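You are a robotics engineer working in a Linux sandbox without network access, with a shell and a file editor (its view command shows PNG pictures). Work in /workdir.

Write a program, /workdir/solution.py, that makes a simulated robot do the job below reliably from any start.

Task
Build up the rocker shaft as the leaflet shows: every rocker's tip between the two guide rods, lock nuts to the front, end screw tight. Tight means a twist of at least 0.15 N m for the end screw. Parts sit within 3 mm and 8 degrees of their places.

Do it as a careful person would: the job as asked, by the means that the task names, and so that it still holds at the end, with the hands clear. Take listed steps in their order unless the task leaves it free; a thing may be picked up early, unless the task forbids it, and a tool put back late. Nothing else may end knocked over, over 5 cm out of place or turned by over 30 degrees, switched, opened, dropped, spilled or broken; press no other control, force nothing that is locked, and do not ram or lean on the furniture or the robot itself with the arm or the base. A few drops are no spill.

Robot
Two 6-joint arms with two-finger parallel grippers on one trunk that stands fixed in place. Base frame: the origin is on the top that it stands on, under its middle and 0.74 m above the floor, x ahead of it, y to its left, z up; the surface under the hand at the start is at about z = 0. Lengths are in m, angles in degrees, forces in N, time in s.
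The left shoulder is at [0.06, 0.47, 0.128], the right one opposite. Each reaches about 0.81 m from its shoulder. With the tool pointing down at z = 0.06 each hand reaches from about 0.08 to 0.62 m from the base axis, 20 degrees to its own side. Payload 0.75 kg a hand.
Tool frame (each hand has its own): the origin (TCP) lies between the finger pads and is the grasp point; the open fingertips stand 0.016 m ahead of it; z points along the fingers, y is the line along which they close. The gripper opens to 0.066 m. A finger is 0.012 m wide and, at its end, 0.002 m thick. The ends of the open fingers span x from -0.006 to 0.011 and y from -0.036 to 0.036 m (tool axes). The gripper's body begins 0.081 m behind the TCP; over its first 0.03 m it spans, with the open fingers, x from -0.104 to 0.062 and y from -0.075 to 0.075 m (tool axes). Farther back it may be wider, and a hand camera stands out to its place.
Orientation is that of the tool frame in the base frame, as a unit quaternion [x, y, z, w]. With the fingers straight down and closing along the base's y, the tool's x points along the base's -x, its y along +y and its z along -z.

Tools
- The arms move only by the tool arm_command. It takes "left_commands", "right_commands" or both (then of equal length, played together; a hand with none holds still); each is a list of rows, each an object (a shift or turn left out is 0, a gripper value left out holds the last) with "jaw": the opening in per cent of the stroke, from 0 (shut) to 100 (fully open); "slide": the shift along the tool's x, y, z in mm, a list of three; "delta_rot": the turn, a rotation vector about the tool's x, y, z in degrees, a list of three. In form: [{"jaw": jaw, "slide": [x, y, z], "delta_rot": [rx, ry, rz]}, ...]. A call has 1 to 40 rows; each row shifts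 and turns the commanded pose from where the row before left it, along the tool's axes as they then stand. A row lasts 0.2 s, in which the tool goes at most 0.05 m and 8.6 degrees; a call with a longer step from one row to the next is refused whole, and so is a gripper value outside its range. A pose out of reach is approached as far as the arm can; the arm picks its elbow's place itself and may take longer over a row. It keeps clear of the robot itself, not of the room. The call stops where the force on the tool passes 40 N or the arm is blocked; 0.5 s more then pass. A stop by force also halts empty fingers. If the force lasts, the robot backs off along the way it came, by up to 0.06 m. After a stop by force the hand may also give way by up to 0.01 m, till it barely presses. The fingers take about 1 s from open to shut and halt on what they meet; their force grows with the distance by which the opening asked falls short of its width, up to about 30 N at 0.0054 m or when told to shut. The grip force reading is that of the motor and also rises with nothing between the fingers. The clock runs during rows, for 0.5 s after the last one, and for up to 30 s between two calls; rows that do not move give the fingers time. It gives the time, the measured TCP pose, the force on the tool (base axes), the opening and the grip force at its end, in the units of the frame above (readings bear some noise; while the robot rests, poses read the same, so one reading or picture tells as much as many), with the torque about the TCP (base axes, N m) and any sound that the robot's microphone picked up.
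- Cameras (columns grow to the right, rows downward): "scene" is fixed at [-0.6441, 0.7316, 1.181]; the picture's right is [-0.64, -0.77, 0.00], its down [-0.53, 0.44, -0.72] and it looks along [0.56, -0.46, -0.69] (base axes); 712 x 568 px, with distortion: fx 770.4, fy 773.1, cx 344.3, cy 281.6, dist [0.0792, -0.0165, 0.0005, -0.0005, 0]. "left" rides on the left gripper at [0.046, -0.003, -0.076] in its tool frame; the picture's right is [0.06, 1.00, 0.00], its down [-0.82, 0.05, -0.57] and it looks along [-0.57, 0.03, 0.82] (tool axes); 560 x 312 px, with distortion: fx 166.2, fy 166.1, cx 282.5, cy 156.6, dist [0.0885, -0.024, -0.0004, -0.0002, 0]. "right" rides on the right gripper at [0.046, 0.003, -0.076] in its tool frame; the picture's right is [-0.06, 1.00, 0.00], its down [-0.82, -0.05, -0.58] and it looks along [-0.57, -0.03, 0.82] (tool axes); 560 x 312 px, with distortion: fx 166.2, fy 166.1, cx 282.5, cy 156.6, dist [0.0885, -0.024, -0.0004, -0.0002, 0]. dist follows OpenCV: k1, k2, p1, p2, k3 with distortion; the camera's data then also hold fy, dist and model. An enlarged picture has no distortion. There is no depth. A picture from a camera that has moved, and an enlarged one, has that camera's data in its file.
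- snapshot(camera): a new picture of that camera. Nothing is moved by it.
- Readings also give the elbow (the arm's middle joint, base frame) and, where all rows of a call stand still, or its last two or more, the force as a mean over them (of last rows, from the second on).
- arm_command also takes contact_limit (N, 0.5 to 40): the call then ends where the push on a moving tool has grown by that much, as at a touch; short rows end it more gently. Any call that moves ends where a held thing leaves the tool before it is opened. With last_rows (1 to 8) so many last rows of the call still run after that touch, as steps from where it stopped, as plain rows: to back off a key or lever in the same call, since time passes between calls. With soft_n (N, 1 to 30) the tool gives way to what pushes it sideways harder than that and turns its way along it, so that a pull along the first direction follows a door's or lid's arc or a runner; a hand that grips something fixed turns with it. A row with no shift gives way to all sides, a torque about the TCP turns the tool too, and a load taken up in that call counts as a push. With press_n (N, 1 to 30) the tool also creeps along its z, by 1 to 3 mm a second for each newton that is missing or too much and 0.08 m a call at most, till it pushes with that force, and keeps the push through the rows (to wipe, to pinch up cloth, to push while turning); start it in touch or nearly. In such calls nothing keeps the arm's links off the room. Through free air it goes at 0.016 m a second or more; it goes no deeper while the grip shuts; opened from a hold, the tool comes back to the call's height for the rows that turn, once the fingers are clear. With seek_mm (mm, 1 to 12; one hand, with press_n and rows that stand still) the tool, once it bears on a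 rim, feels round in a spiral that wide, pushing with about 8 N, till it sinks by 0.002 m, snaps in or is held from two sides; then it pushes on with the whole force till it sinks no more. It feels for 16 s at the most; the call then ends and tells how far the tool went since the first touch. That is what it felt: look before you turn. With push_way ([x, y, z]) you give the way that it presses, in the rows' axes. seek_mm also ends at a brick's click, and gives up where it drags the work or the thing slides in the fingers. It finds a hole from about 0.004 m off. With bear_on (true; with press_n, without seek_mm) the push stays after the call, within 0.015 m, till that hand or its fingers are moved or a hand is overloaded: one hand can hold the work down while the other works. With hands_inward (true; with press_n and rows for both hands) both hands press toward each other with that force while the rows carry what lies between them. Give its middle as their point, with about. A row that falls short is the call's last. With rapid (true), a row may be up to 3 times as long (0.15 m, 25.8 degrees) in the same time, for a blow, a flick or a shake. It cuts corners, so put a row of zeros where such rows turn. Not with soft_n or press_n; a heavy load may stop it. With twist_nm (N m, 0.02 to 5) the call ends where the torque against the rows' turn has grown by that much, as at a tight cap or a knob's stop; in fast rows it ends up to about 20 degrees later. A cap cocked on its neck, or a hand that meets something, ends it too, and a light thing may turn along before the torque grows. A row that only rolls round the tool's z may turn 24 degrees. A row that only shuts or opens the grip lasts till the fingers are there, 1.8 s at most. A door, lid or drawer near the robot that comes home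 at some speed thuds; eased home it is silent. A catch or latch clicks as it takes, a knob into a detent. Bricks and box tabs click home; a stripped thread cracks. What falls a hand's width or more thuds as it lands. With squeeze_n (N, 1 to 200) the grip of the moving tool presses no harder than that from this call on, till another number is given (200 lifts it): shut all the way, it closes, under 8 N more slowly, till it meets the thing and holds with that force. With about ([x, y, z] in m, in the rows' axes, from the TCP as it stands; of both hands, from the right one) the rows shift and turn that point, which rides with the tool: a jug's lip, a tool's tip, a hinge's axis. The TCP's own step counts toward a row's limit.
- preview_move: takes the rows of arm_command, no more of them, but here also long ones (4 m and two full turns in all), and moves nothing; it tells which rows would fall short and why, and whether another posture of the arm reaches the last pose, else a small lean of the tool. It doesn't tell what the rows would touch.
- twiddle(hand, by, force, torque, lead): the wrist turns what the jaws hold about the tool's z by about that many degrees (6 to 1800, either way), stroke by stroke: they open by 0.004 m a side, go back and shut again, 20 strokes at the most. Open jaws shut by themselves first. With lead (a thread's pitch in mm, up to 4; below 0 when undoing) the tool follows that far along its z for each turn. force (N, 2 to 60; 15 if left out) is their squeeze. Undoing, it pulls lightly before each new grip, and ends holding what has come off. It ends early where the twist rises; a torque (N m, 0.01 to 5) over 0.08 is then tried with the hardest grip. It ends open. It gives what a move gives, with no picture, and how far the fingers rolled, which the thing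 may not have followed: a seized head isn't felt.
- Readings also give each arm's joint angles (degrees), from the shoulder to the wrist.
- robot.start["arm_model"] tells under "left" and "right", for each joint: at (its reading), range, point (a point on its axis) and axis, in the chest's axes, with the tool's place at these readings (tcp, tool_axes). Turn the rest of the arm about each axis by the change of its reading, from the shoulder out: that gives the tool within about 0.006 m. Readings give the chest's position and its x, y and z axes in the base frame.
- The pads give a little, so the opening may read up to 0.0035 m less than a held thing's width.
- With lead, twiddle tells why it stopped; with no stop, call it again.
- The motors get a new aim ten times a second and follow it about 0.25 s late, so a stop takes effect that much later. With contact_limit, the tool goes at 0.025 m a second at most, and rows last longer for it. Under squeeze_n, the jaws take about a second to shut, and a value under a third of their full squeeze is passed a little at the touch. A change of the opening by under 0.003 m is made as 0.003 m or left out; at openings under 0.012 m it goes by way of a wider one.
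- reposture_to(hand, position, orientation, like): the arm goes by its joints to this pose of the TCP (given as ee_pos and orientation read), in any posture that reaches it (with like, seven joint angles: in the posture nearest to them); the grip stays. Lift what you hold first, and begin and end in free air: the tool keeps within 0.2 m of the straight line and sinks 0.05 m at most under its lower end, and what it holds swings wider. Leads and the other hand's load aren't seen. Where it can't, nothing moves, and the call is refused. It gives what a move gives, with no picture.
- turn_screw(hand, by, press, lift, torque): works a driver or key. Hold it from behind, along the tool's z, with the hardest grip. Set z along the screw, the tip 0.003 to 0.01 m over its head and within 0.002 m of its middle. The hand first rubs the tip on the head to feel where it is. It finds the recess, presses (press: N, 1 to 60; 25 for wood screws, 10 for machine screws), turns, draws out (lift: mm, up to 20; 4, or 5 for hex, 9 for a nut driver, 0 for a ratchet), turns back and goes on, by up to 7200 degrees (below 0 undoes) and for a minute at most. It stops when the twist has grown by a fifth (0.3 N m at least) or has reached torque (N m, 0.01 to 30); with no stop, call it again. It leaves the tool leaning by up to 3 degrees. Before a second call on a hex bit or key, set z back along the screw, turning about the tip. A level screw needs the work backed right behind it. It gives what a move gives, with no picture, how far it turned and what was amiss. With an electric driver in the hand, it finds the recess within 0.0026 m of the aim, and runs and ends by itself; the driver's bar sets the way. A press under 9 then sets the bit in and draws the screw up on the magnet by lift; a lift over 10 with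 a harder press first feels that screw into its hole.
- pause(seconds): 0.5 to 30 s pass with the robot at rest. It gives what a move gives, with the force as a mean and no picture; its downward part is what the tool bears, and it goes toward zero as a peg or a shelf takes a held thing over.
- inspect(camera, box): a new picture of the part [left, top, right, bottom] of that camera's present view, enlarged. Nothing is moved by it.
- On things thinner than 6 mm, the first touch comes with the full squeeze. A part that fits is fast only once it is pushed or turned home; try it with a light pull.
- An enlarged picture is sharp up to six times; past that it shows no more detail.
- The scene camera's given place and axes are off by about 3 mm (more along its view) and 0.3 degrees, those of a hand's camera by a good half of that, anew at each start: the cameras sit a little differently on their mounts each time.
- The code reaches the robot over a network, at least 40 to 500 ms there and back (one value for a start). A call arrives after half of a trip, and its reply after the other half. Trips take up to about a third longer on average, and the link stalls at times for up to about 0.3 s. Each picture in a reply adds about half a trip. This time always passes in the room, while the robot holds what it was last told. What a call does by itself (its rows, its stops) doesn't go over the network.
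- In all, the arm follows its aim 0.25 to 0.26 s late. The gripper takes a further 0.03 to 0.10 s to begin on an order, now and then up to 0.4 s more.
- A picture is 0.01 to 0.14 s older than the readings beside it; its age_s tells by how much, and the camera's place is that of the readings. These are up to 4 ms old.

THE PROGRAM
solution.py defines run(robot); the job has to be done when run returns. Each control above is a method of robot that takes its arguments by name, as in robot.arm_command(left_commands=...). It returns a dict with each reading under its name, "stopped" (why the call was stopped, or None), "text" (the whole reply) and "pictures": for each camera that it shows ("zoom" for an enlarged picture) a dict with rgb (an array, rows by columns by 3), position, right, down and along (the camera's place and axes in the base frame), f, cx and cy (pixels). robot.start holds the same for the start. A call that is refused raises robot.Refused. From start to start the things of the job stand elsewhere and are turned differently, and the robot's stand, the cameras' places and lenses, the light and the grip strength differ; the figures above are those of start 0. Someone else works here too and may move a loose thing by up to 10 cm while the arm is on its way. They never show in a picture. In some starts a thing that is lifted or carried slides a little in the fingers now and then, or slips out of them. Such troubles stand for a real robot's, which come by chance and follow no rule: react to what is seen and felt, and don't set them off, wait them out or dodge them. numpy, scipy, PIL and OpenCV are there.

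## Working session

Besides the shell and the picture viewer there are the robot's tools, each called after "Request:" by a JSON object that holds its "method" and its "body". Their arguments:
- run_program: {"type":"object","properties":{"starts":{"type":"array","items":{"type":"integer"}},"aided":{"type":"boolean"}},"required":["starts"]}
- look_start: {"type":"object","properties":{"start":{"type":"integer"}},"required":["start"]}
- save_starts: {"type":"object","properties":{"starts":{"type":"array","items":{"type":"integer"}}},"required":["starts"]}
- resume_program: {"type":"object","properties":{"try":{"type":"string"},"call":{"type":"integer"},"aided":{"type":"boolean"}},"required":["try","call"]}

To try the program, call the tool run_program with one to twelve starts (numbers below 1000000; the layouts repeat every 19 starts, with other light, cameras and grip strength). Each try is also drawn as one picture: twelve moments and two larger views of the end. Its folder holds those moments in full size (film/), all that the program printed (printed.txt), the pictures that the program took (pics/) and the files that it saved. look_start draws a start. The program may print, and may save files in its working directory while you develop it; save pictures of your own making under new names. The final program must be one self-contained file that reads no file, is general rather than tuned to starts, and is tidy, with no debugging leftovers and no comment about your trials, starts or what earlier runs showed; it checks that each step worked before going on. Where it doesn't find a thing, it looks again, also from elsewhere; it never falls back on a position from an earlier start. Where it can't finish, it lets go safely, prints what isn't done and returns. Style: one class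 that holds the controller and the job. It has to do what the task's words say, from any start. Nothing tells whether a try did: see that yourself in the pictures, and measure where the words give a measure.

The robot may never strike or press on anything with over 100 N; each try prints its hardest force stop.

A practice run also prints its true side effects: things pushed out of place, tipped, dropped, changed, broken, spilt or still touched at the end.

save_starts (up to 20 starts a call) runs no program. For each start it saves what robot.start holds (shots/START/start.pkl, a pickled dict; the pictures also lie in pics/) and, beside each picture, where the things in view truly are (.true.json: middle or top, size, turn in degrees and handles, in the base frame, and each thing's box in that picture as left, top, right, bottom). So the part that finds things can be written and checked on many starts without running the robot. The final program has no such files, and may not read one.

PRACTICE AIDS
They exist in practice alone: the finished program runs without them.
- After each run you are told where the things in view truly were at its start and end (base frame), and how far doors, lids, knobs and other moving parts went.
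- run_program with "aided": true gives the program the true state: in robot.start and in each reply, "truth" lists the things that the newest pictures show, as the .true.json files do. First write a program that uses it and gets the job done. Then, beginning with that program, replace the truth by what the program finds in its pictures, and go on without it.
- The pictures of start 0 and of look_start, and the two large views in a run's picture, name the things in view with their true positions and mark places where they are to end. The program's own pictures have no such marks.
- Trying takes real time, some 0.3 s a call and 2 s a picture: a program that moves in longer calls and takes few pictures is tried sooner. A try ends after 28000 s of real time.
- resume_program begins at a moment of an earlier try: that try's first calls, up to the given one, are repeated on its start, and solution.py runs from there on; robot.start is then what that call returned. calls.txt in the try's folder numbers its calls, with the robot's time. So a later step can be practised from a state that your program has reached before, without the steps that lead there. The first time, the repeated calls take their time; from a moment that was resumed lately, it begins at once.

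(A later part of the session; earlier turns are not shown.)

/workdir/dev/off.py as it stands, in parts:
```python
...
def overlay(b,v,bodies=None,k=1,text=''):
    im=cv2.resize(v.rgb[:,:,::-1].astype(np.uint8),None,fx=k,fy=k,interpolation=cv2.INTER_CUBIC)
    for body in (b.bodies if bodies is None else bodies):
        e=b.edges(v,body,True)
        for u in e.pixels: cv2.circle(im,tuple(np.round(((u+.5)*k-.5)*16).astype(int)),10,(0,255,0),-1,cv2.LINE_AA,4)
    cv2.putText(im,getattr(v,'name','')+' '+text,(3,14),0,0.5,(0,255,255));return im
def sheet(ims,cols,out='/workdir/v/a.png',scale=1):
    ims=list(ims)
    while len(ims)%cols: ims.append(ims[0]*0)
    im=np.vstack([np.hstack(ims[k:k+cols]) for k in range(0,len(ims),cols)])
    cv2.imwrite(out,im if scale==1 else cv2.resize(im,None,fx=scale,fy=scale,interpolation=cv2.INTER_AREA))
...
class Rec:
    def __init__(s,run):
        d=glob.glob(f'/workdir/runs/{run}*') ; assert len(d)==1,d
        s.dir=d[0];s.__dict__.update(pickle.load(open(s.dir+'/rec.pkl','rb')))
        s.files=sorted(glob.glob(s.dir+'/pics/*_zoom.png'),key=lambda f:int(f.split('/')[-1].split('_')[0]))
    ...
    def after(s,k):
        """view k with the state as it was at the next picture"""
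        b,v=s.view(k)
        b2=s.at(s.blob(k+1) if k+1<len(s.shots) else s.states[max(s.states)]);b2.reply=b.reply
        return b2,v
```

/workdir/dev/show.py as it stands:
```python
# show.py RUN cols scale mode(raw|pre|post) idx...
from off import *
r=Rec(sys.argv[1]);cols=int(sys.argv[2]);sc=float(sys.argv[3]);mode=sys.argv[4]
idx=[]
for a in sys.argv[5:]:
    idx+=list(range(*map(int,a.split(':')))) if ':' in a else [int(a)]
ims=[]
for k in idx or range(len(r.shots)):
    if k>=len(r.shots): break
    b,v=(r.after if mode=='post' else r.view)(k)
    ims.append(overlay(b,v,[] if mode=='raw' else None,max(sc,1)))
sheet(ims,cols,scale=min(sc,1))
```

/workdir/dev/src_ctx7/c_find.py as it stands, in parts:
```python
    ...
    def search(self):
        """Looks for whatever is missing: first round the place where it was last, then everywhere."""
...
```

```bash
cd /workdir/dev; ls -d ../runs/033*; sed -i "s|d=glob.glob(f'/workdir/runs/{run}\*') ; assert len(d)==1,d|d=glob.glob(f'/workdir/runs/{run}') or glob.glob(f'/workdir/runs/{run}*') ; assert len(d)==1,d|" off.py; grep -n "set_screw" -A45 ../runs/033_start3/printed.txt | cut -c1-230 | head -70; python3 show.py 033_start3 3 1 post 183:192
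```

```text
../runs/033_start0
../runs/033_start1
../runs/033_start10
../runs/033_start11
../runs/033_start2
../runs/033_start3
../runs/033_start4
../runs/033_start5
../runs/033_start6
../runs/033_start7
../runs/033_start8
../runs/033_start9
482:[603 t=1128 v182] MARK set_screw 
483-[603 t=1128 v182] PICK screw [ 243.28 -282.63] yaw -79 right cost 1.2 33.0 lean 40 head -15 [ 59.56  17.85 111.81 -18.07  87.16 -19.28]
484-[604 t=1131 v182]  jaws 33.0 F=[-1.9, -8.5, -5.4] T=[0.04, 0.03, 0.05] w=32.0 g=0.0
485-[607 t=1140 v184]  track screw ok p [ 242.07 -284.11   36.  ] axis [-0.  0.] yaw -76.0 agree 1.00   jig [200.15  55.84]
486-[607 t=1140 v184]  track block ok p [ 311.14 -271.41    0.  ] axis [-0.  0.] yaw -79.5 agree 1.00   jig [200.15  55.84]
487-[608 t=1143 v184]  slide [ 242.26 -273.12   67.55] err [ 0.29 -0.05 -0.25 -0.05  0.08 -0.18] F=[0.6, 1.7, 3.1] T=[0.01, 0.02, -0.12] w=32.0 g=0.1
488-[609 t=1143 v185]  track screw ok p [ 242.02 -284.08   36.  ] axis [-0.  0.] yaw -76.3 agree 0.98   jig [200.16  55.84]
489-[609 t=1143 v185]  track block ok p [ 311.14 -271.44    0.01] axis [-0.  0.] yaw -79.6 agree 1.00   jig [200.16  55.84]
490-[610 t=1145 v185]  slide [ 242.26 -273.09   54.55] err [-0.68 -0.09  1.05  0.42  0.14  0.02] F=[0.2, 0.7, 2.8] T=[-0.13, 0.07, 0.07] w=32.0 g=0.0
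491-[611 t=1147 v185]  jaws 0 F=[0.1, -0.1, 3.6] T=[0.13, -0.02, 0.12] w=11.7 g=33.1
492-[612 t=1150 v185]  slide [ 242.82 -273.     93.21] err [-0.4  -1.26 -0.12 -0.26 -0.07 -0.1 ] F=[-0.9, -0.3, -5.9] T=[0.18, -0.06, -0.08] w=11.7 g=32.9
493-[613 t=1150 v186]  track screw ok p [ 242.07 -283.29   76.35] axis [1.13 0.45] yaw -76.5 agree 1.00 inhand [-2.5   0.82 20.42] jig [200.16  55.84]
494-[616 t=1163 v187]  track screw ok p [203.24  54.76 299.07] axis [-0.54  0.25] yaw 119.3 agree 0.83 inhand [-2.52  0.75 20.35] jig [200.15  55.84]
495-[617 t=1163 v188]  track screw ok p [203.34  54.46 299.15] axis [-0.14  1.02] yaw 119.5 agree 0.81 inhand [-2.8   0.73 20.01] jig [200.16  55.84]
496-[618 t=1166 v188]  nudge z 271.7 err [-0.49  0.27  0.78  0.12 -0.17 -0.29] F=[4.3, 13.2, 4.8] T=[-0.17, -0.02, -0.02] w=11.4 g=33.0
497-[620 t=1168 v189]  nudge z 263.2 err [-1.94 -1.4  -0.21  0.61 -0.29 -0.19] F=[1.3, 2.3, 4.9] T=[-0.04, 0.05, 0.03] w=11.4 g=33.1
498-[621 t=1170 v189]  nudge z 260.7 err [ 0.24  0.83 -0.13  1.08 -0.28 -1.  ] F=[6.3, 14.1, 5.4] T=[0.04, -0.08, -0.13] w=11.4 g=33.6
499-[622 t=1170 v190]  track screw ok p [199.71  55.07 278.3 ] axis [0.26 0.99] yaw 121.2 agree 1.00 inhand [-2.63  0.78 20.05] jig [200.16  55.84]
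500-[623 t=1172 v190]  jaws 0 F=[6.1, 14.5, 6.3] T=[-0.18, -0.01, -0.02] w=12.2 g=7.4
501-[624 t=1173 v190]  nudge z 257.7 err [-0.    0.99 -3.14  0.71 -0.1  -0.99] F=[-3.0, -7.0, -1.5] T=[-0.11, 0.12, 0.06] w=12.2 g=7.1
502-   [625 arm_command] stopped in row 3 (right hand): the held thing left the tool; the commanded pose is now the measured one stopped in row 3 (right hand): the held thing left the tool; the commanded pose is now the measured o
503-Trying again: the arm was stopped
504:[625 t=1176 v190] MISHAP the arm was stopped ['set_screw', 'insert', 'nudge', 'nudge']
505-[626 t=1177 v190]  jaws 0 F=[0.3, 0.4, -0.3] T=[0.02, 0.11, -0.03] w=0.0 g=19.3
506-[626 t=1177 v190] LOSE screw [200.23  53.37 272.38]
507-[629 t=1185 v190]  jaws 66.0 F=[-1.1, 0.1, -1.4] T=[0.08, -0.01, -0.04] w=66.0 g=0.0
508-[650 t=1213 v205]  jaws 66.0 F=[1.4, -0.5, -0.5] T=[0.09, -0.03, 0.03] w=66.0 g=0.1
509-Trying again: the screw was not found
510:[726 t=1316 v262] MISHAP the screw was not found ['set_screw', 'needed']
511-Trying again: the screw was not found
512:[822 t=1445 v334] MISHAP the screw was not found ['set_screw', 'needed']
513-Trying again: the screw was not found
514:[918 t=1576 v406] MISHAP the screw was not found ['set_screw', 'needed']
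515-Stopped: the screw was not found. Not done: the end screw, running the screw down, setting the key, tightening, putting the key back.
516-[1014 t=1706 v478] MARK clear_hands 
517-
518-
519-
520-
521-
522-
523-
524-
525-
526-
527-
528-
529-
530-
531-
532-
533-
534-
535-
536-
537-
538-
539-
540-
541-
542-
543-
544-
545-
546-
547-
548-
549-
550-
551-
```

View /workdir/v/a.png

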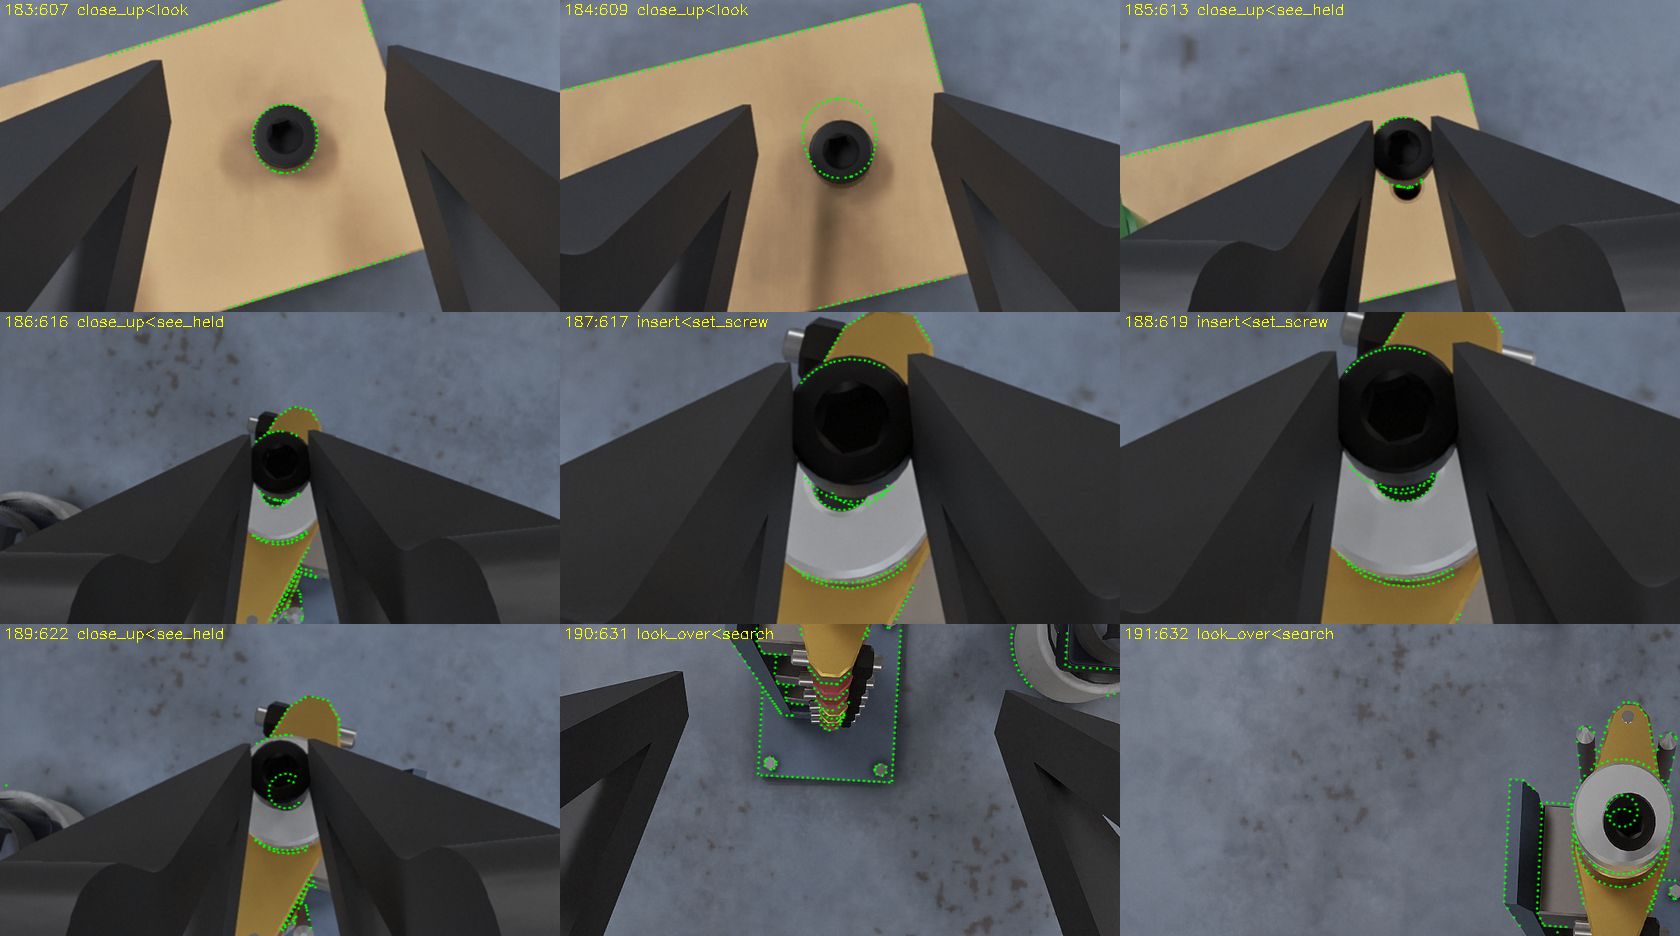

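```bash
cd /workdir/dev; grep -n "MARK put_key_back" -A22 ../runs/033_start1/printed.txt | cut -c1-230 | head -40; python3 show.py 033_start1 3 1 post 216:222
```

```text
669:[809 t=1341 v216] MARK put_key_back 
670-[809 t=1341 v216] PICK key [203.83  57.97] yaw 70 right cost 12.9 36.0 lean -21 head 158 [59.42 15.41 60.84 43.4  78.01  0.04]
671-[813 t=1358 v217]  track key ok p [203.89  58.2  266.79] axis [0.31 0.13] yaw 70.5 agree 0.85   jig [203.81  57.96]
672-[814 t=1360 v217]  slide [211.35  26.65 359.99] err [ 2.01  1.14 -1.63 -0.28 -0.06  0.24] F=[0.6, 1.7, 5.1] T=[-0.12, 0.19, 0.06] w=35.9 g=0.1
673-[815 t=1360 v218]  track key ok p [203.85  58.23 266.87] axis [0.36 0.16] yaw 70.6 agree 0.83   jig [203.82  57.96]
674-[817 t=1363 v218]  settle [ 2.06  1.07 -1.83 -0.39  0.    0.39] -> [ 0.72  0.15  1.43  0.36 -0.05  0.46] 2 moves
675-[818 t=1364 v218]  slide [206.06  35.51 352.14] err [ 0.85  0.82 -0.33  0.25 -0.1  -0.11] F=[-0.9, -3.4, 1.9] T=[-0.13, 0.07, 0.1] w=35.9 g=0.1
676-[819 t=1365 v218]  settle [ 0.43  1.49 -0.94  0.25 -0.1  -0.11] -> [-0.6  -0.03  0.85  0.05  0.03 -0.27] 1 moves
677-[820 t=1367 v218]  jaws 0 F=[-4.9, -10.9, 0.4] T=[0.0, 0.08, -0.11] w=22.6 g=30.4
678-[821 t=1368 v218]  jaws 36.0 F=[-5.4, -10.4, -7.2] T=[0.0, 0.0, 0.24] w=35.6 g=0.1
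679-[822 t=1370 v218]  slide [222.26   9.25 375.99] err [ 0.72 -0.06 -0.36  0.11 -0.26 -0.12] F=[-0.2, 1.4, -4.9] T=[0.1, -0.19, -0.05] w=35.6 g=0.1
680-Trying again: the fingers did not catch the key
681-[822 t=1370 v218] MISHAP the fingers did not catch the key ['put_key_back', 'pick', 'pick']
682-[822 t=1370 v218] PICK key [203.85  58.23] yaw 71 right cost 13.0 36.0 lean -21 head 158 [59.25 16.22 59.4  43.56 79.23  0.35]
683-[824 t=1372 v219]  track key ok p [203.84  58.29 266.89] axis [0.36 0.18] yaw 70.7 agree 0.80   jig [203.82  57.96]
684-[825 t=1373 v219]  slide [211.53  26.86 360.12] err [ 0.87 -1.07 -0.9  -0.4   0.23  0.07] F=[1.2, 0.7, 4.4] T=[-0.1, 0.19, -0.02] w=35.6 g=0.0
685-[826 t=1373 v220]  track key ok p [203.84  58.27 266.89] axis [0.33 0.27] yaw 70.8 agree 0.91   jig [203.82  57.96]
686-[827 t=1375 v220]  slide [206.11  35.71 352.19] err [-1.15 -0.62  2.8   0.48 -0.2   0.2 ] F=[-2.6, -6.9, -3.4] T=[0.16, 0.01, 0.01] w=35.6 g=0.1
687-[828 t=1376 v220]  settle [-1.57  0.05  2.19  0.48 -0.2   0.2 ] -> [ 0.7   0.47 -0.99 -0.23 -0.22 -0.48] 1 moves
688-[829 t=1378 v220]  jaws 0 F=[2.3, 4.2, 0.6] T=[-0.03, 0.06, -0.14] w=22.6 g=30.4
689-[830 t=1379 v220]  jaws 36.0 F=[1.6, 5.2, 0.1] T=[-0.09, 0.03, -0.12] w=35.6 g=0.1
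690-[831 t=1381 v220]  slide [222.39   9.56 376.11] err [ 0.32 -0.3  -1.02 -0.1   0.   -0.12] F=[-0.8, 1.3, -5.3] T=[0.15, -0.14, 0.0] w=35.6 g=0.1
691-Trying again: the fingers did not catch the key
```

View /workdir/v/a.png

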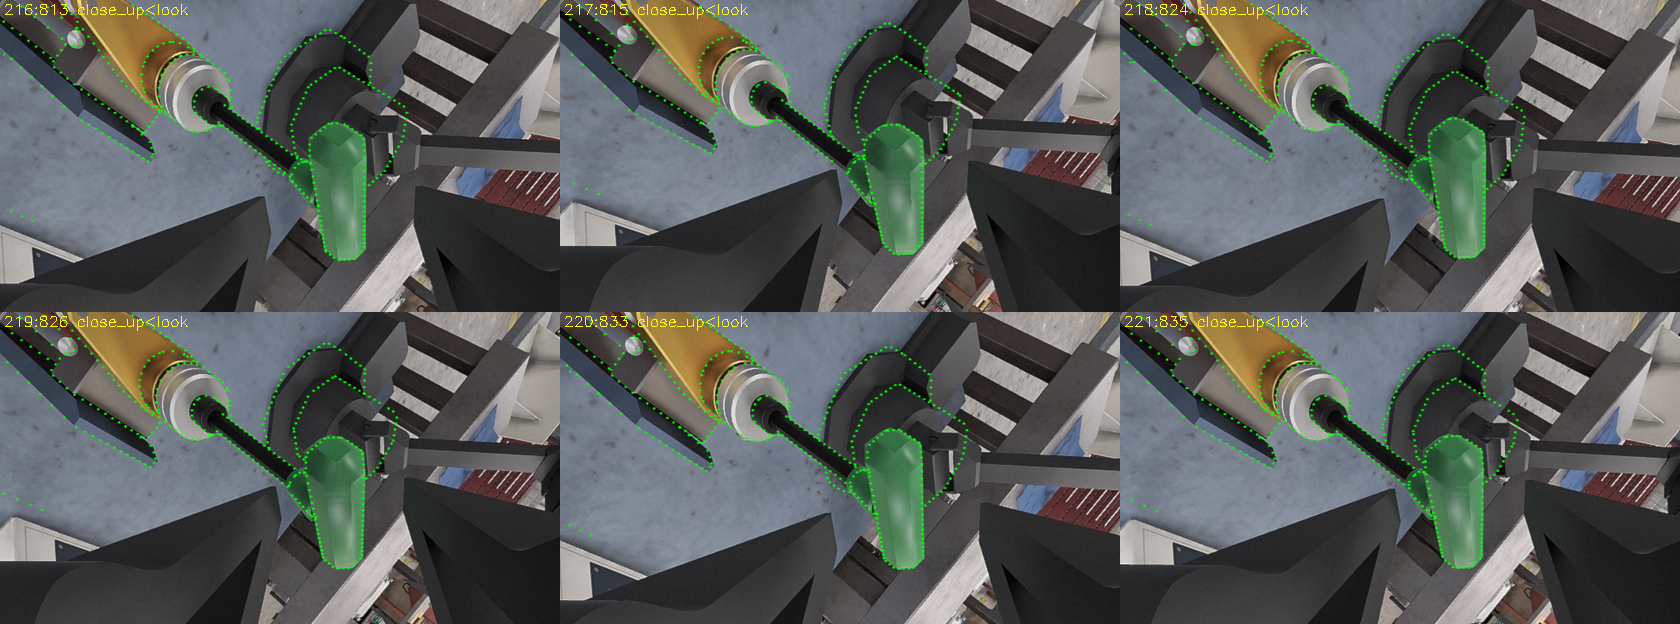

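```bash
cd /workdir/dev; grep -nE "NEW|LOSE|PICK|MISHAP|MARK" ../runs/033_start5/printed.txt | cut -c1-170 | head -70; echo; grep -nE "NEW|LOSE|PICK|MISHAP" ../runs/033_start0/printed.txt | cut -c1-170 | head -40
```

```text
1:[0 t=0 v0] MARK get_bearings 
2:[5 t=14 v2] NEW jig [201.29   5.08] 0
3:[14 t=43 v5] NEW intake [276.15 167.85] -84
4:[14 t=43 v5] NEW intake [178.59 155.8 ] -72
5:[14 t=43 v5] NEW exhaust [202.52 257.29] -120
6:[15 t=43 v6] NEW pedestal [298.76 -71.19] -96
7:[15 t=43 v6] NEW sleeve [ 223.88 -120.48] 0
8:[16 t=43 v7] NEW collar [ 30.47 -74.89] 0
9:[18 t=49 v8] NEW exhaust [294.42 301.48] -108
10:[20 t=49 v10] NEW intake [81.19 99.85] -72
11:[24 t=55 v13] NEW exhaust [ 54.3  216.45] -84
12:[26 t=61 v14] NEW pedestal [ 104.72 -195.49] -96
13:[26 t=61 v14] NEW sleeve [ 331.36 -191.54] 0
14:[26 t=61 v14] NEW sleeve [ 240.67 -193.52] 0
15:[31 t=66 v18] NEW block [  70.69 -312.61] 72
16:[31 t=66 v18] NEW screw [  83.5  -317.55] -109
17:[31 t=66 v18] NEW key [ 149.87 -339.8 ] -109
18:[31 t=66 v18] NEW cap [ 232.68 -313.46] 0
19:[33 t=66 v20] NEW pedestal [ 380.88 -142.37] -96
20:[101 t=152 v71] MARK mount collar
21:[189 t=261 v137] PICK collar [ 31.71 -73.93] yaw 2 right cost 3.7 48.0 lean 41 head 165 [ 73.74  22.85 112.24  45.95  60.84  53.85]
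48:[225 t=335 v147] MARK check_seat 
50:[226 t=335 v148] MARK mount exhaust
53:[317 t=455 v214] PICK exhaust [294.39 303.85] yaw -104 left cost 1.1 50.5 lean 30 head -0 [ 13.91   2.87 136.74  41.52  48.83  59.46]
79:[352 t=515 v224] MARK check_seat 
81:[353 t=515 v225] MARK mount pedestal
84:[444 t=629 v291] PICK pedestal [ 381.34 -142.09] yaw -94 right cost 1.3 62.5 lean 30 head 180 [ 34.85  19.52 110.72  36.95  38.22  97.71]
112:[481 t=691 v302] MARK check_seat 
114:[482 t=691 v303] MARK mount intake
117:[573 t=807 v369] PICK intake [277.46 169.46] yaw -83 left cost 1.8 50.5 lean 24 head -0 [ 46.28   5.51 130.13  31.09  28.25 117.6 ]
148:[612 t=871 v380] MARK check_seat 
152:[617 t=882 v382] MARK mount sleeve
154:[706 t=990 v448] PICK sleeve [ 240.   -197.71] yaw -1 right cost 0.0 46.0 lean 30 head -135 [54.13 26.35 98.93  1.31 85.26  7.  ]
182:[742 t=1058 v457] MARK check_seat 
184:[743 t=1058 v458] MARK mount intake
187:[834 t=1173 v524] PICK intake [179.81 157.24] yaw -72 left cost 4.3 51.0 lean 24 head -15 [ 63.42  -1.42 139.39  25.83  21.69 134.23]
214:[868 t=1232 v534] MARK check_seat 
216:[869 t=1232 v535] MARK mount pedestal
219:[960 t=1343 v601] PICK pedestal [300.4  -70.45] yaw -102 right cost 1.6 62.5 lean 30 head 180 [ 52.97  16.81 115.32  29.37  24.81 126.1 ]
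248:[998 t=1404 v611] MARK check_seat 
250:[999 t=1404 v612] MARK mount exhaust
253:[1090 t=1518 v678] PICK exhaust [203.92 258.15] yaw -119 left cost 1.3 50.5 lean 30 head -0 [ 31.67  -3.5  144.97  43.67  46.11  59.82]
281:[1124 t=1576 v687] MARK check_seat 
283:[1125 t=1576 v688] MARK mount sleeve
286:[1216 t=1683 v754] PICK sleeve [ 330.9  -191.96] yaw 1 right cost 0.0 46.0 lean 30 head -135 [46.46 36.96 79.71 -3.37 94.14 -0.66]
308:[1240 t=1726 v760] MARK check_seat 
310:[1241 t=1726 v761] MARK mount exhaust
312:[1331 t=1833 v827] PICK exhaust [ 54.21 216.18] yaw -88 left cost 10.7 54.0 lean 36 head -30 [ 69.89 -13.68 159.99  74.16  27.1   65.54]
325:[1344 t=1855 v831] MISHAP the arm was stopped on its way ['mount', 'thread', 'travel']
327:[1345 t=1856 v831] LOSE exhaust [ 68.03 151.57 110.04]
329:[1349 t=1861 v832] NEW exhaust [-26.51 239.99] -108
330:[1443 t=1967 v903] PICK exhaust [-27.5  240.05] yaw -104 left cost 25.0 61.0 lean -51 head 135 [  70.8    -2.08  161.11   84.22   49.68 -152.29]
332:[1447 t=1982 v904] NEW pedestal [-159.2   329.23] -60
333:[1447 t=1982 v904] NEW sleeve [-160.59  367.8 ] 0
334:[1447 t=1982 v904] NEW sleeve [-147.3   199.73] 0
343:[1454 t=1993 v906] MISHAP the fingers did not catch the exhaust ['mount', 'pick', 'pick']
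345:[1458 t=2004 v907] LOSE exhaust [-27.37 240.4    0.  ]
346:[1458 t=2004 v907] NEW exhaust [-40.44 234.37] -144
347:[1496 t=2046 v936] LOSE sleeve [-161.39  199.02    0.  ]
349:[1552 t=2111 v978] MISHAP no exhaust was found that a hand can take ['mount', 'choose']
351:[1640 t=2213 v1044] MISHAP no exhaust was found that a hand can take ['mount', 'choose']
353:[1728 t=2316 v1110] MARK clear_hands 

2:[5 t=16 v2] NEW jig [210.29 -81.58] 0
3:[5 t=16 v2] NEW jig [210.29 -81.58] 180
4:[5 t=16 v2] NEW jig [210.29 -81.58] 90
5:[5 t=16 v2] NEW jig [210.29 -81.58] -90
6:[5 t=16 v2] NEW jig [210.29 -81.58] 15
7:[5 t=16 v2] NEW jig [210.29 -81.58] -165
8:[5 t=16 v2] NEW jig [210.29 -81.58] 105
9:[5 t=16 v2] NEW jig [210.29 -81.58] -75
10:[5 t=16 v2] NEW jig [210.29 -81.58] -15
11:[5 t=16 v2] NEW jig [210.29 -81.58] 165
12:[5 t=16 v2] NEW jig [210.29 -81.58] 75
13:[5 t=16 v2] NEW jig [210.29 -81.58] -105
14:[5 t=16 v2] NEW jig [210.29 -81.58] 30
15:[5 t=16 v2] NEW jig [210.29 -81.58] -150
16:[5 t=16 v2] NEW jig [210.29 -81.58] 120
17:[5 t=16 v2] NEW jig [210.29 -81.58] -60
18:[5 t=16 v2] NEW jig [210.29 -81.58] -30
19:[5 t=16 v2] NEW jig [210.29 -81.58] 150
20:[5 t=16 v2] NEW jig [210.29 -81.58] 60
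21:[5 t=16 v2] NEW jig [210.29 -81.58] -120
22:[5 t=16 v2] NEW jig [210.29 -81.58] 45
23:[5 t=16 v2] NEW jig [210.29 -81.58] -135
24:[5 t=16 v2] NEW jig [210.29 -81.58] 135
25:[5 t=16 v2] NEW jig [210.29 -81.58] -45
26:[9 t=52 v4] NEW jig [154.52  11.47] 0
27:[18 t=80 v7] NEW intake [166.6  151.35] -96
28:[18 t=80 v7] NEW intake [ 98.17 206.08] -84
29:[18 t=80 v7] NEW exhaust [152.97 267.72] -96
30:[18 t=80 v7] NEW intake [277.37  40.61] 120
31:[19 t=80 v8] NEW pedestal [246.65 -80.94] -72
32:[20 t=80 v9] NEW pedestal [  -9.03 -147.48] -84
33:[20 t=80 v9] NEW collar [ 176.23 -117.51] 0
34:[20 t=80 v9] NEW collar [  91.37 -110.42] 0
35:[22 t=85 v10] NEW exhaust [ 27.28 170.96] 120
36:[22 t=85 v10] NEW exhaust [207.46 297.35] -96
37:[30 t=94 v16] NEW cap [ 275.34 -153.61] 0
38:[30 t=94 v16] NEW sleeve [ 154.95 -191.04] 0
39:[30 t=94 v16] NEW sleeve [  99.93 -268.72] 0
40:[35 t=99 v20] NEW block [ 252.47 -339.42] 102
41:[35 t=99 v20] NEW screw [ 260.66 -338.35] -78
```

```bash
cd /workdir/dev; sed -n 312,330p ../runs/033_start5/printed.txt | cut -c1-260; python3 - <<'E'
from off import *
r=Rec('033_start5')
for c in r.calls:
    if 1340<=c[0]<=1345:
        print(c[0],c[1],{k:(v if not isinstance(v,list) else len(v)) for k,v in c[2].items()},c[3]['left_ee_pos'],c[3]['left_gripper_width'],c[3]['time_s'],c[3]['stopped'],[l for l in c[3]['text'].split('\n') if 'sound' in l or 'hear' in l])
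print(r.calls[-1][3]['text'])
E
python3 show.py 033_start5 3 1 post 827:833
```

```text
[1331 t=1833 v827] PICK exhaust [ 54.21 216.18] yaw -88 left cost 10.7 54.0 lean 36 head -30 [ 69.89 -13.68 159.99  74.16  27.1   65.54]
[1332 t=1837 v827]  jaws 54.0 F=[-0.5, 0.7, -2.0] T=[-0.11, -0.08, -0.02] w=52.9 g=0.1
[1335 t=1841 v829]  track exhaust ok p [ 54.21 216.18   0.01] axis [-0.  0.] yaw -88.4 agree 0.99   jig [202.59   9.07]
[1336 t=1844 v829]  slide [ 59.1  224.91  34.7 ] err [ 1.94  0.5  -0.6   0.01  0.11  0.71] F=[-0.3, -1.5, 4.4] T=[0.08, 0.11, -0.03] w=52.9 g=0.1
[1337 t=1844 v830]  track exhaust ok p [ 54.21 216.19   0.01] axis [-0.    0.01] yaw -88.4 agree 0.98   jig [202.59   9.08]
[1338 t=1845 v830]  settle [ 1.8   0.78 -0.66  0.04  0.14  0.69] -> [-0.3  -0.51  0.78 -0.18  0.22  0.22] 1 moves
[1339 t=1846 v830]  slide [ 59.09 224.92  21.7 ] err [-1.75  0.84 -0.56  0.03  0.03 -0.42] F=[1.2, -2.1, 3.0] T=[0.04, 0.05, -0.09] w=52.9 g=0.0
[1340 t=1848 v830]  settle [-1.75  0.84 -1.56  0.03  0.03 -0.42] -> [-0.3  -0.44 -0.51 -0.19  0.11 -0.08] 1 moves
[1341 t=1850 v830]  jaws 0 F=[-0.9, -0.8, 1.3] T=[-0.05, -0.05, 0.15] w=30.8 g=32.1
[1342 t=1852 v830]  slide [ 57.85 226.42  60.46] err [ 0.06 -0.91  0.54 -0.47 -0.09 -0.22] F=[0.9, 0.8, -6.8] T=[-0.03, -0.01, -0.02] w=30.8 g=32.3
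[1343 t=1852 v831]  track exhaust ok p [ 52.51 217.07  39.2 ] axis [0.06 0.11] yaw -96.9 agree 0.55 inhand [-2.75 -0.49 23.58] jig [202.59   9.08]
   [1344 arm_command] stopped in row 5 (left hand): the held thing left the tool; the commanded pose is now the measured one stopped in row 5 (left hand): the held thing left the tool; the commanded pose is now the measured one
Trying again: the arm was stopped on its way
[1344 t=1855 v831] MISHAP the arm was stopped on its way ['mount', 'thread', 'travel']
[1345 t=1856 v831]  jaws 0 F=[0.4, -1.7, 1.5] T=[0.12, 0.06, -0.05] w=0.0 g=25.3
[1345 t=1856 v831] LOSE exhaust [ 68.03 151.57 110.04]
[1346 t=1857 v831]  jaws 66.0 F=[-0.4, -1.6, 0.1] T=[0.04, 0.13, 0.02] w=66.0 g=0.1
[1349 t=1861 v832] NEW exhaust [-26.51 239.99] -108
[1443 t=1967 v903] PICK exhaust [-27.5  240.05] yaw -104 left cost 25.0 61.0 lean -51 head 135 [  70.8    -2.08  161.11   84.22   49.68 -152.29]
1340 arm_command {'left_commands': 2} [0.0576, 0.2229, 0.0231] 0.0529 1847.7 None []
1341 arm_command {'left_commands': 1, 'squeeze_n': 200} [0.0561, 0.224, 0.0223] 0.0308 1849.5 None []
1342 arm_command {'left_commands': 8} [0.0559, 0.2247, 0.0618] 0.0308 1851.8 None []Traceback (most recent call last):
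  File "<stdin>", line 5, in <module>
KeyError: 'left_ee_pos'
```

View /workdir/v/a.png

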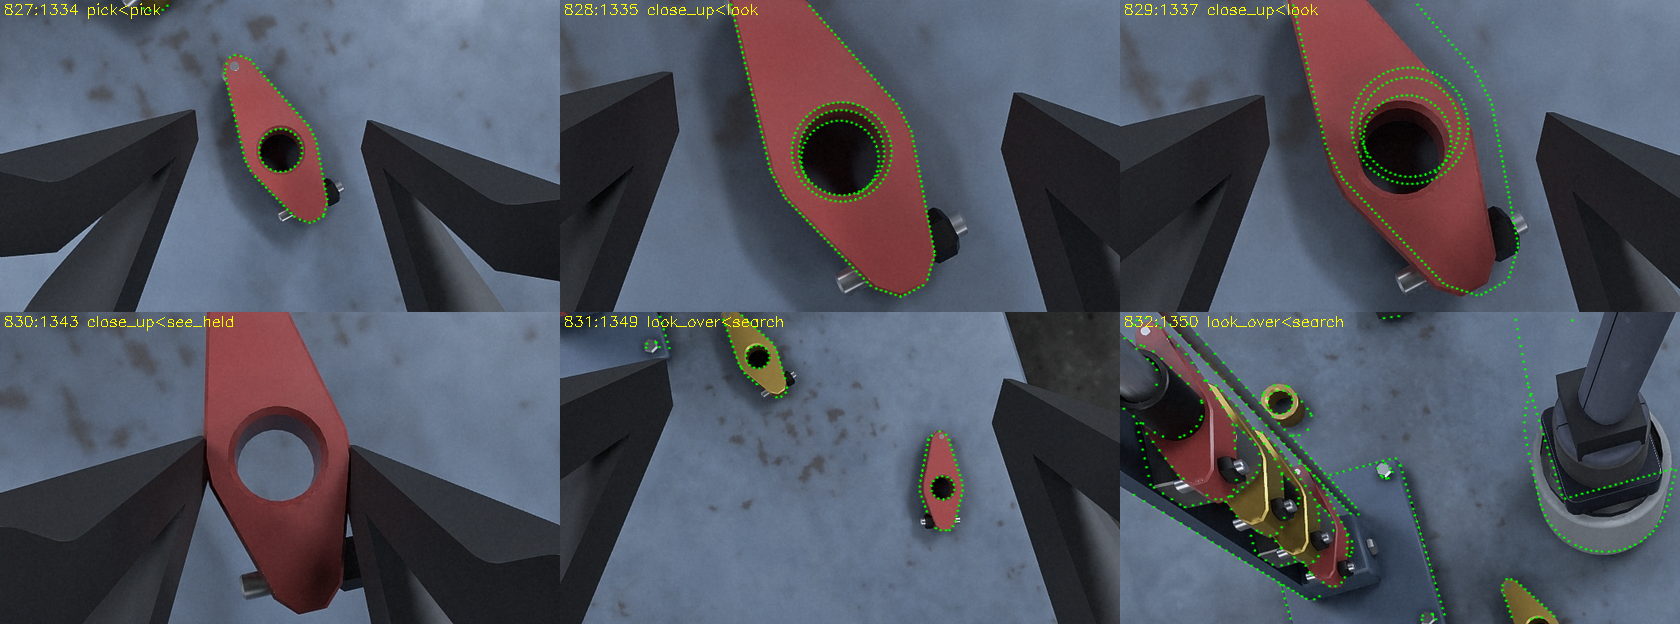

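```bash
cd /workdir/dev; python3 - <<'E'
from off import *
ims=[]
for run,ks in (('033_start5',[5,13,15]),('033_start0',[6,9,7])):
    r=Rec(run)
    for k in ks:
        b,v=r.after(k);ims.append(overlay(b,v))
sheet(ims,3)
E
cat t25.py; ls t*.py | tr '\n' ' '
```

```text
# planner test on all layouts, from the true places
from off import *
J=json.load(open('jigs.json'))
def truth_all(i):
    out={}
    for cam in ('scene','left','right'):
        for t in json.load(open(f'/workdir/shots/{i}/pics/000_{cam}.true.json'))['things']: out[(t['name'],tuple(t['centre']))]=t
    return list(out.values())
def setup(i):
    b=builder(i);T=truth_all(i);b.find_leaflet()
    j=J[str(i)] if isinstance(J,dict) else J[i];j=np.array(j,float);xy=j[:2]*(1000 if abs(j[0])<1 else 1)
    b.jig=b.new_body('jig',(*xy,0),j[2]);b.jig.mounted=True;b.bodies.append(b.jig)
    for k,c,y in true_parts(T): b.bodies.append(b.new_body(k,c,y))
    d={t['name']:t for t in T}
    if 'hex key' in d: yaw=d['hex key']['yaw'];p=np.r_[np.array(d['hex key']['centre'][:2])*1000,0]
    else: yaw=d['end screw']['yaw'];p=np.r_[np.array(d['end screw']['centre'][:2])*1000,0]+turn(2,yaw)@[0,70,0]
    k=b.new_body('block',p,yaw);b.bodies+=[k,b.new_body('screw',p+k.R@SCREW_IN_BLOCK,yaw),b.new_body('key',p+KEY_IN_BLOCK,yaw)];b.key_home=k.R
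    return b
if __name__=='__main__':
  for i in map(int,sys.argv[1:]):
    b=setup(i);print('==',i,b.jig.p[:2],b.missing(),end=' ');t0=time.time()
    for kind in ORDER:
        if not b.loose(kind): b.bodies.append(b.new_body(kind,(300,200*(1 if kind in ROCKERS else -1)*b.jig.R[0,0],0),yaw_of(b.jig.R)-90))
        b.lifts={h:b.plan_lift(h,kind) for h in SIDE}
        try:
            p=b.choose(kind);x=p.part;d=b.direct_plan(x,x.p,x.R);L=b.lifts[OTHER[p.hand]]
            print(f"{kind[:3]}:{p.hand[0]}{p.cost:.0f}{'' if d else '*'}{'D' if p.grip.width==48 else ''}"+(f"({L.bottom-b.next_height():.0f})" if L and b.next_height()<164 and L.bottom-b.next_height()>19 else ''),end=' ')
        except b.Failed as e:
            print(kind,'FAIL',[h for h in SIDE if b.lifts[h]],[x.p[:2] for x in b.loose(kind)],end=' ');x=b.loose(kind)[0]
        x.mounted=True;x.p=b.on_shaft(b.next_height());x.R=b.jig.R@turn(2,-90);b.stack.append(x)
    print(round(time.time()-t0),flush=True)
t1.py t10.py t11.py t12.py t13.py t14.py t15.py t16.py t17.py t18.py t19.py t2.py t20.py t21.py t22.py t23.py t24.py t25.py t26.py t27.py t28.py t29.py t3.py t4.py t5.py t6.py t7.py t8.py t9.py tr.py 
```

View /workdir/v/a.png

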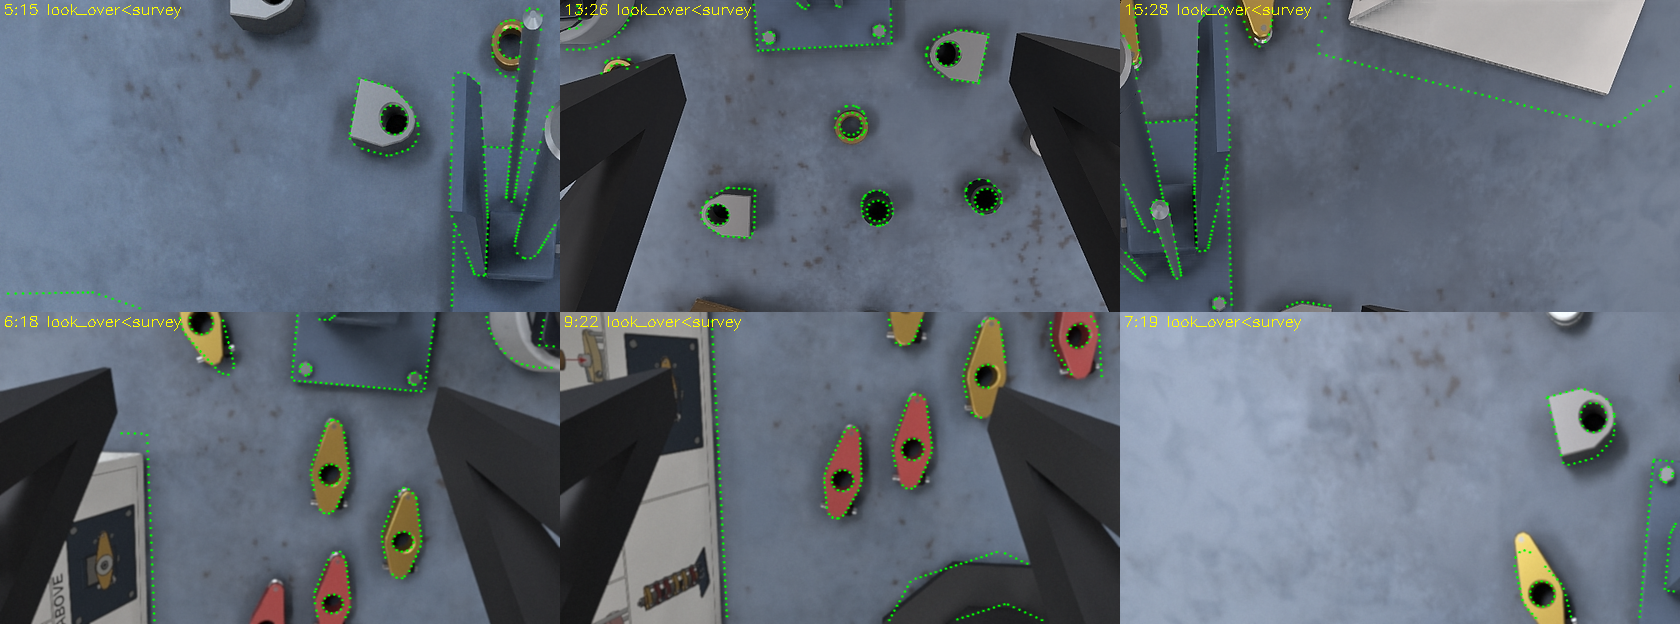

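```bash
cd /workdir/dev; cat > slips.py <<'E'
# slips.py RUN : changes of the in-hand pose between looks
import sys,re,glob,numpy as np
for d in sorted(glob.glob(f'/workdir/runs/{sys.argv[1]}_start*'),key=lambda d:int(d.split('start')[-1])):
    out=[];last=None;n=0
    for l in open(d+'/printed.txt'):
        if 'PICK' in l: last=None;n+=1
        m=re.search(r'^\[(\d+) .*track (\w+) (\w+) p \[(.*?)\] axis \[(.*?)\] yaw (\S+) agree (\S+) inhand \[(.*?)\]',l)
        if m:
            p=np.array(m[8].split(),float)
            if last is not None and np.linalg.norm(p-last)>1.0: out.append(f'{n}:{m[2]}@{m[1]} d={np.round(p-last,1)} ax={m[5]} ag={m[7]}')
            last=p
        if 'left the tool' in l and 'arm_command]' in l: out.append(f'{n}:LEFT '+l.split()[0])
    print(d.split('/')[-1],n,'picks;',' | '.join(out))
E
python3 slips.py 033; grep -h -i -E "thud|sound|heard" ../runs/033_start*/printed.txt | sed 's/[0-9]\+//g' | sort | uniq -c | sort -rn | head; ls ../runs/033_start7; grep -n "MISHAP" -B14 ../runs/033_start7/printed.txt | cut -c1-200 | head -40
```

```text
033_start0 5 picks; 5:intake@248 d=[-0.5 -0.1 -1. ] ax=-1.12 -5.17 ag=0.71
033_start1 25 picks; 19:LEFT [659 | 19:LEFT [697
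033_start2 15 picks; 
033_start3 20 picks; 20:LEFT [625
033_start4 20 picks; 18:LEFT [613 | 18:LEFT [653 | 18:LEFT [677
033_start5 11 picks; 10:LEFT [1344
033_start6 12 picks; 
033_start7 15 picks; 
033_start8 6 picks; 
033_start9 18 picks; 16:LEFT [630 | 16:LEFT [674 | 16:LEFT [696 | 17:key@717 d=[-2.   0.   1.5] ax=-0.3  -1.75 ag=1.00 | 17:key@729 d=[ 0.9 -0.2 -1.3] ax=0.43 1.82 ag=0.87 | 18:key@873 d=[-0.1 -1.  -1.6] ax=-0.06 -0.22 ag=0.68
033_start10 12 picks; 
033_start11 6 picks; 
calls.txt
film
film.png
pics
printed.txt
rec.pkl
solution.py
states0.bin
states1.bin
19-[37 t=78 v23] NEW cap [ 420.49 -229.01] 0
20-[37 t=78 v23] MARK mount collar
21-[37 t=78 v23] PICK collar [372.87 -87.8 ] yaw -4 right cost 0.5 48.0 lean 30 head 165 [39.14 47.42 61.12 26.01 91.47 52.97]
22-[38 t=83 v23]  jaws 48.0 F=[4.3, 1.5, 4.5] T=[-0.03, -0.15, -0.03] w=48.1 g=0.1
23-[41 t=88 v25]  track collar ok p [373.   -87.57  -0.  ] axis [-0.  0.] yaw -3.3 agree 1.00   jig [254.8    2.93]
24-[42 t=91 v25]  slide [381.64 -90.43  33.07] err [ 0.94  1.27  1.    0.38 -0.17  0.05] F=[-0.7, -2.1, 2.9] T=[-0.05, 0.15, -0.07] w=48.1 g=0.2
25-[43 t=91 v26]  track collar ok p [373.04 -87.55  -0.  ] axis [-0.  0.] yaw -3.3 agree 0.99   jig [254.83   2.96]
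26-[44 t=93 v26]  settle [ 1.12  1.23  1.08  0.37 -0.19  0.04] -> [-0.36 -0.22  2.36 -0.    0.13 -0.21] 1 moves
27-[45 t=94 v26]  slide [381.68 -90.4   20.07] err [-0.55 -1.29 -0.73 -0.16  0.28 -0.06] F=[3.0, 2.1, 2.8] T=[-0.17, 0.0, 0.04] w=48.1 g=0.0
28-[48 t=98 v26]  settle [-0.55 -1.29 -1.73 -0.16  0.28 -0.06] -> [-1.53 -0.24 -2.55 -0.21  0.03  0.32] 3 moves
29-[49 t=100 v26]  jaws 0 F=[3.9, 3.3, -4.0] T=[0.18, -0.05, 0.03] w=0.0 g=18.5
30-[50 t=102 v26]  jaws 48.0 F=[1.7, 0.1, 0.0] T=[-0.15, -0.03, -0.04] w=48.3 g=0.0
31-[51 t=104 v26]  slide [381.68 -90.4   59.07] err [-0.11 -0.04 -0.88 -0.05 -0.04 -0.03] F=[-0.1, -0.7, -6.0] T=[0.19, -0.06, 0.03] w=48.3 g=0.2
32-Trying again: the fingers did not catch the collar
33:[51 t=104 v26] MISHAP the fingers did not catch the collar ['mount', 'pick', 'pick']
34-[51 t=104 v26] PICK collar [373.04 -87.55] yaw -3 right cost 0.5 48.0 lean 30 head 165 [39.27 48.01 59.98 25.72 92.19 52.63]
35-[53 t=106 v27] LOSE collar [373.04 -87.55  -0.  ]
36-[53 t=106 v27] NEW collar [349.36 -74.46] 0
37-[53 t=106 v27] LOSE collar [373.04 -87.55  -0.  ]
38-Trying again: the collar is no longer where it was
39:[53 t=106 v27] MISHAP the collar is no longer where it was ['mount', 'pick', 'pick', 'look']
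--
276-[357 t=668 v116]  nudge z 224.0 err [-0.1  -0.04 -0.49  0.23  0.19 -0.3 ] F=[6.6, -13.6, 3.9] T=[0.09, 0.09, 0.08] w=30.9 g=6.1
277-[357 t=668 v116] LIFT namespace(hand='right', side=np.float64(-1.0), under=-31, opening=4, skew=0, leans=(44, 50), bottom=172.0)
278-[358 t=673 v116]  jaws 4 F=[1.4, -0.7, 1.9] T=[0.04, 0.11, 0.07] w=4.0 g=0.1
279-[361 t=680 v117]  slide [254.3  -60.79 201.65] err [-0.4  -0.22  0.36  0.1  -0.16  0.21] F=[-4.2, -9.0, -3.3] T=[0.0, 0.09, 0.12] w=4.0 g=0.1
280-[363 t=682 v118]  slide [254.29 -46.79 201.65] err [-0.08  0.72 -0.29 -0.03 -0.15  0.2 ] F=[-5.6, -9.0, -3.2] T=[-0.01, 0.06, 0.19] w=4.0 g=0.0
281-[364 t=683 v118]  jaws 39.900000000000006 F=[1.7, -4.9, -0.3] T=[-0.07, -0.07, 0.15] w=39.9 g=0.0
282-[365 t=686 v118]  slide [252.7   11.64 302.6 ] err [ 1.38  1.4  -0.9   0.42 -0.07  0.45] F=[-5.3, 11.3, -8.0] T=[-0.1, -0.03, -0.12] w=39.9 g=0.2
283-[367 t=690 v118]  slide [254.31 -81.71 175.41] err [-0.79 -0.56 -1.07  0.01  0.12  0.24] F=[4.6, 9.3, 0.8] T=[-0.02, -0.03, -0.1] w=4.0 g=0.1
284-[367 t=690 v118] MARK check_seat 
285-[368 t=690 v119]  track exhaust ok p [254.21   1.85 152.57] axis [-0.02 -0.01] yaw -86.6 agree 0.66   jig [254.27   1.91]
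286-[368 t=690 v119] MARK mount sleeve
287-[368 t=690 v119] PICK sleeve [  92.82 -123.85] yaw -4 right cost 0.3 46.0 lean 30 head -150 [ 70.5   24.68 101.91  21.94  79.84  34.28]
288-[370 t=698 v119]  jaws 46.0 F=[3.6, 6.8, 0.0] T=[-0.06, -0.06, -0.07] w=46.2 g=0.0
289-Trying again: no clear way for the arm
290:[370 t=698 v119] MISHAP no clear way for the arm ['mount', 'pick', 'pick', 'travel', 'route']
291-[370 t=698 v119] PICK sleeve [  92.82 -123.85] yaw -4 right cost 0.3 46.0 lean 30 head -150 [ 70.5   24.68 101.91  21.94  79.84  34.28]
292-Trying again: no clear way for the arm
293:[370 t=698 v119] MISHAP no clear way for the arm ['mount', 'pick', 'pick', 'travel', 'route']
```

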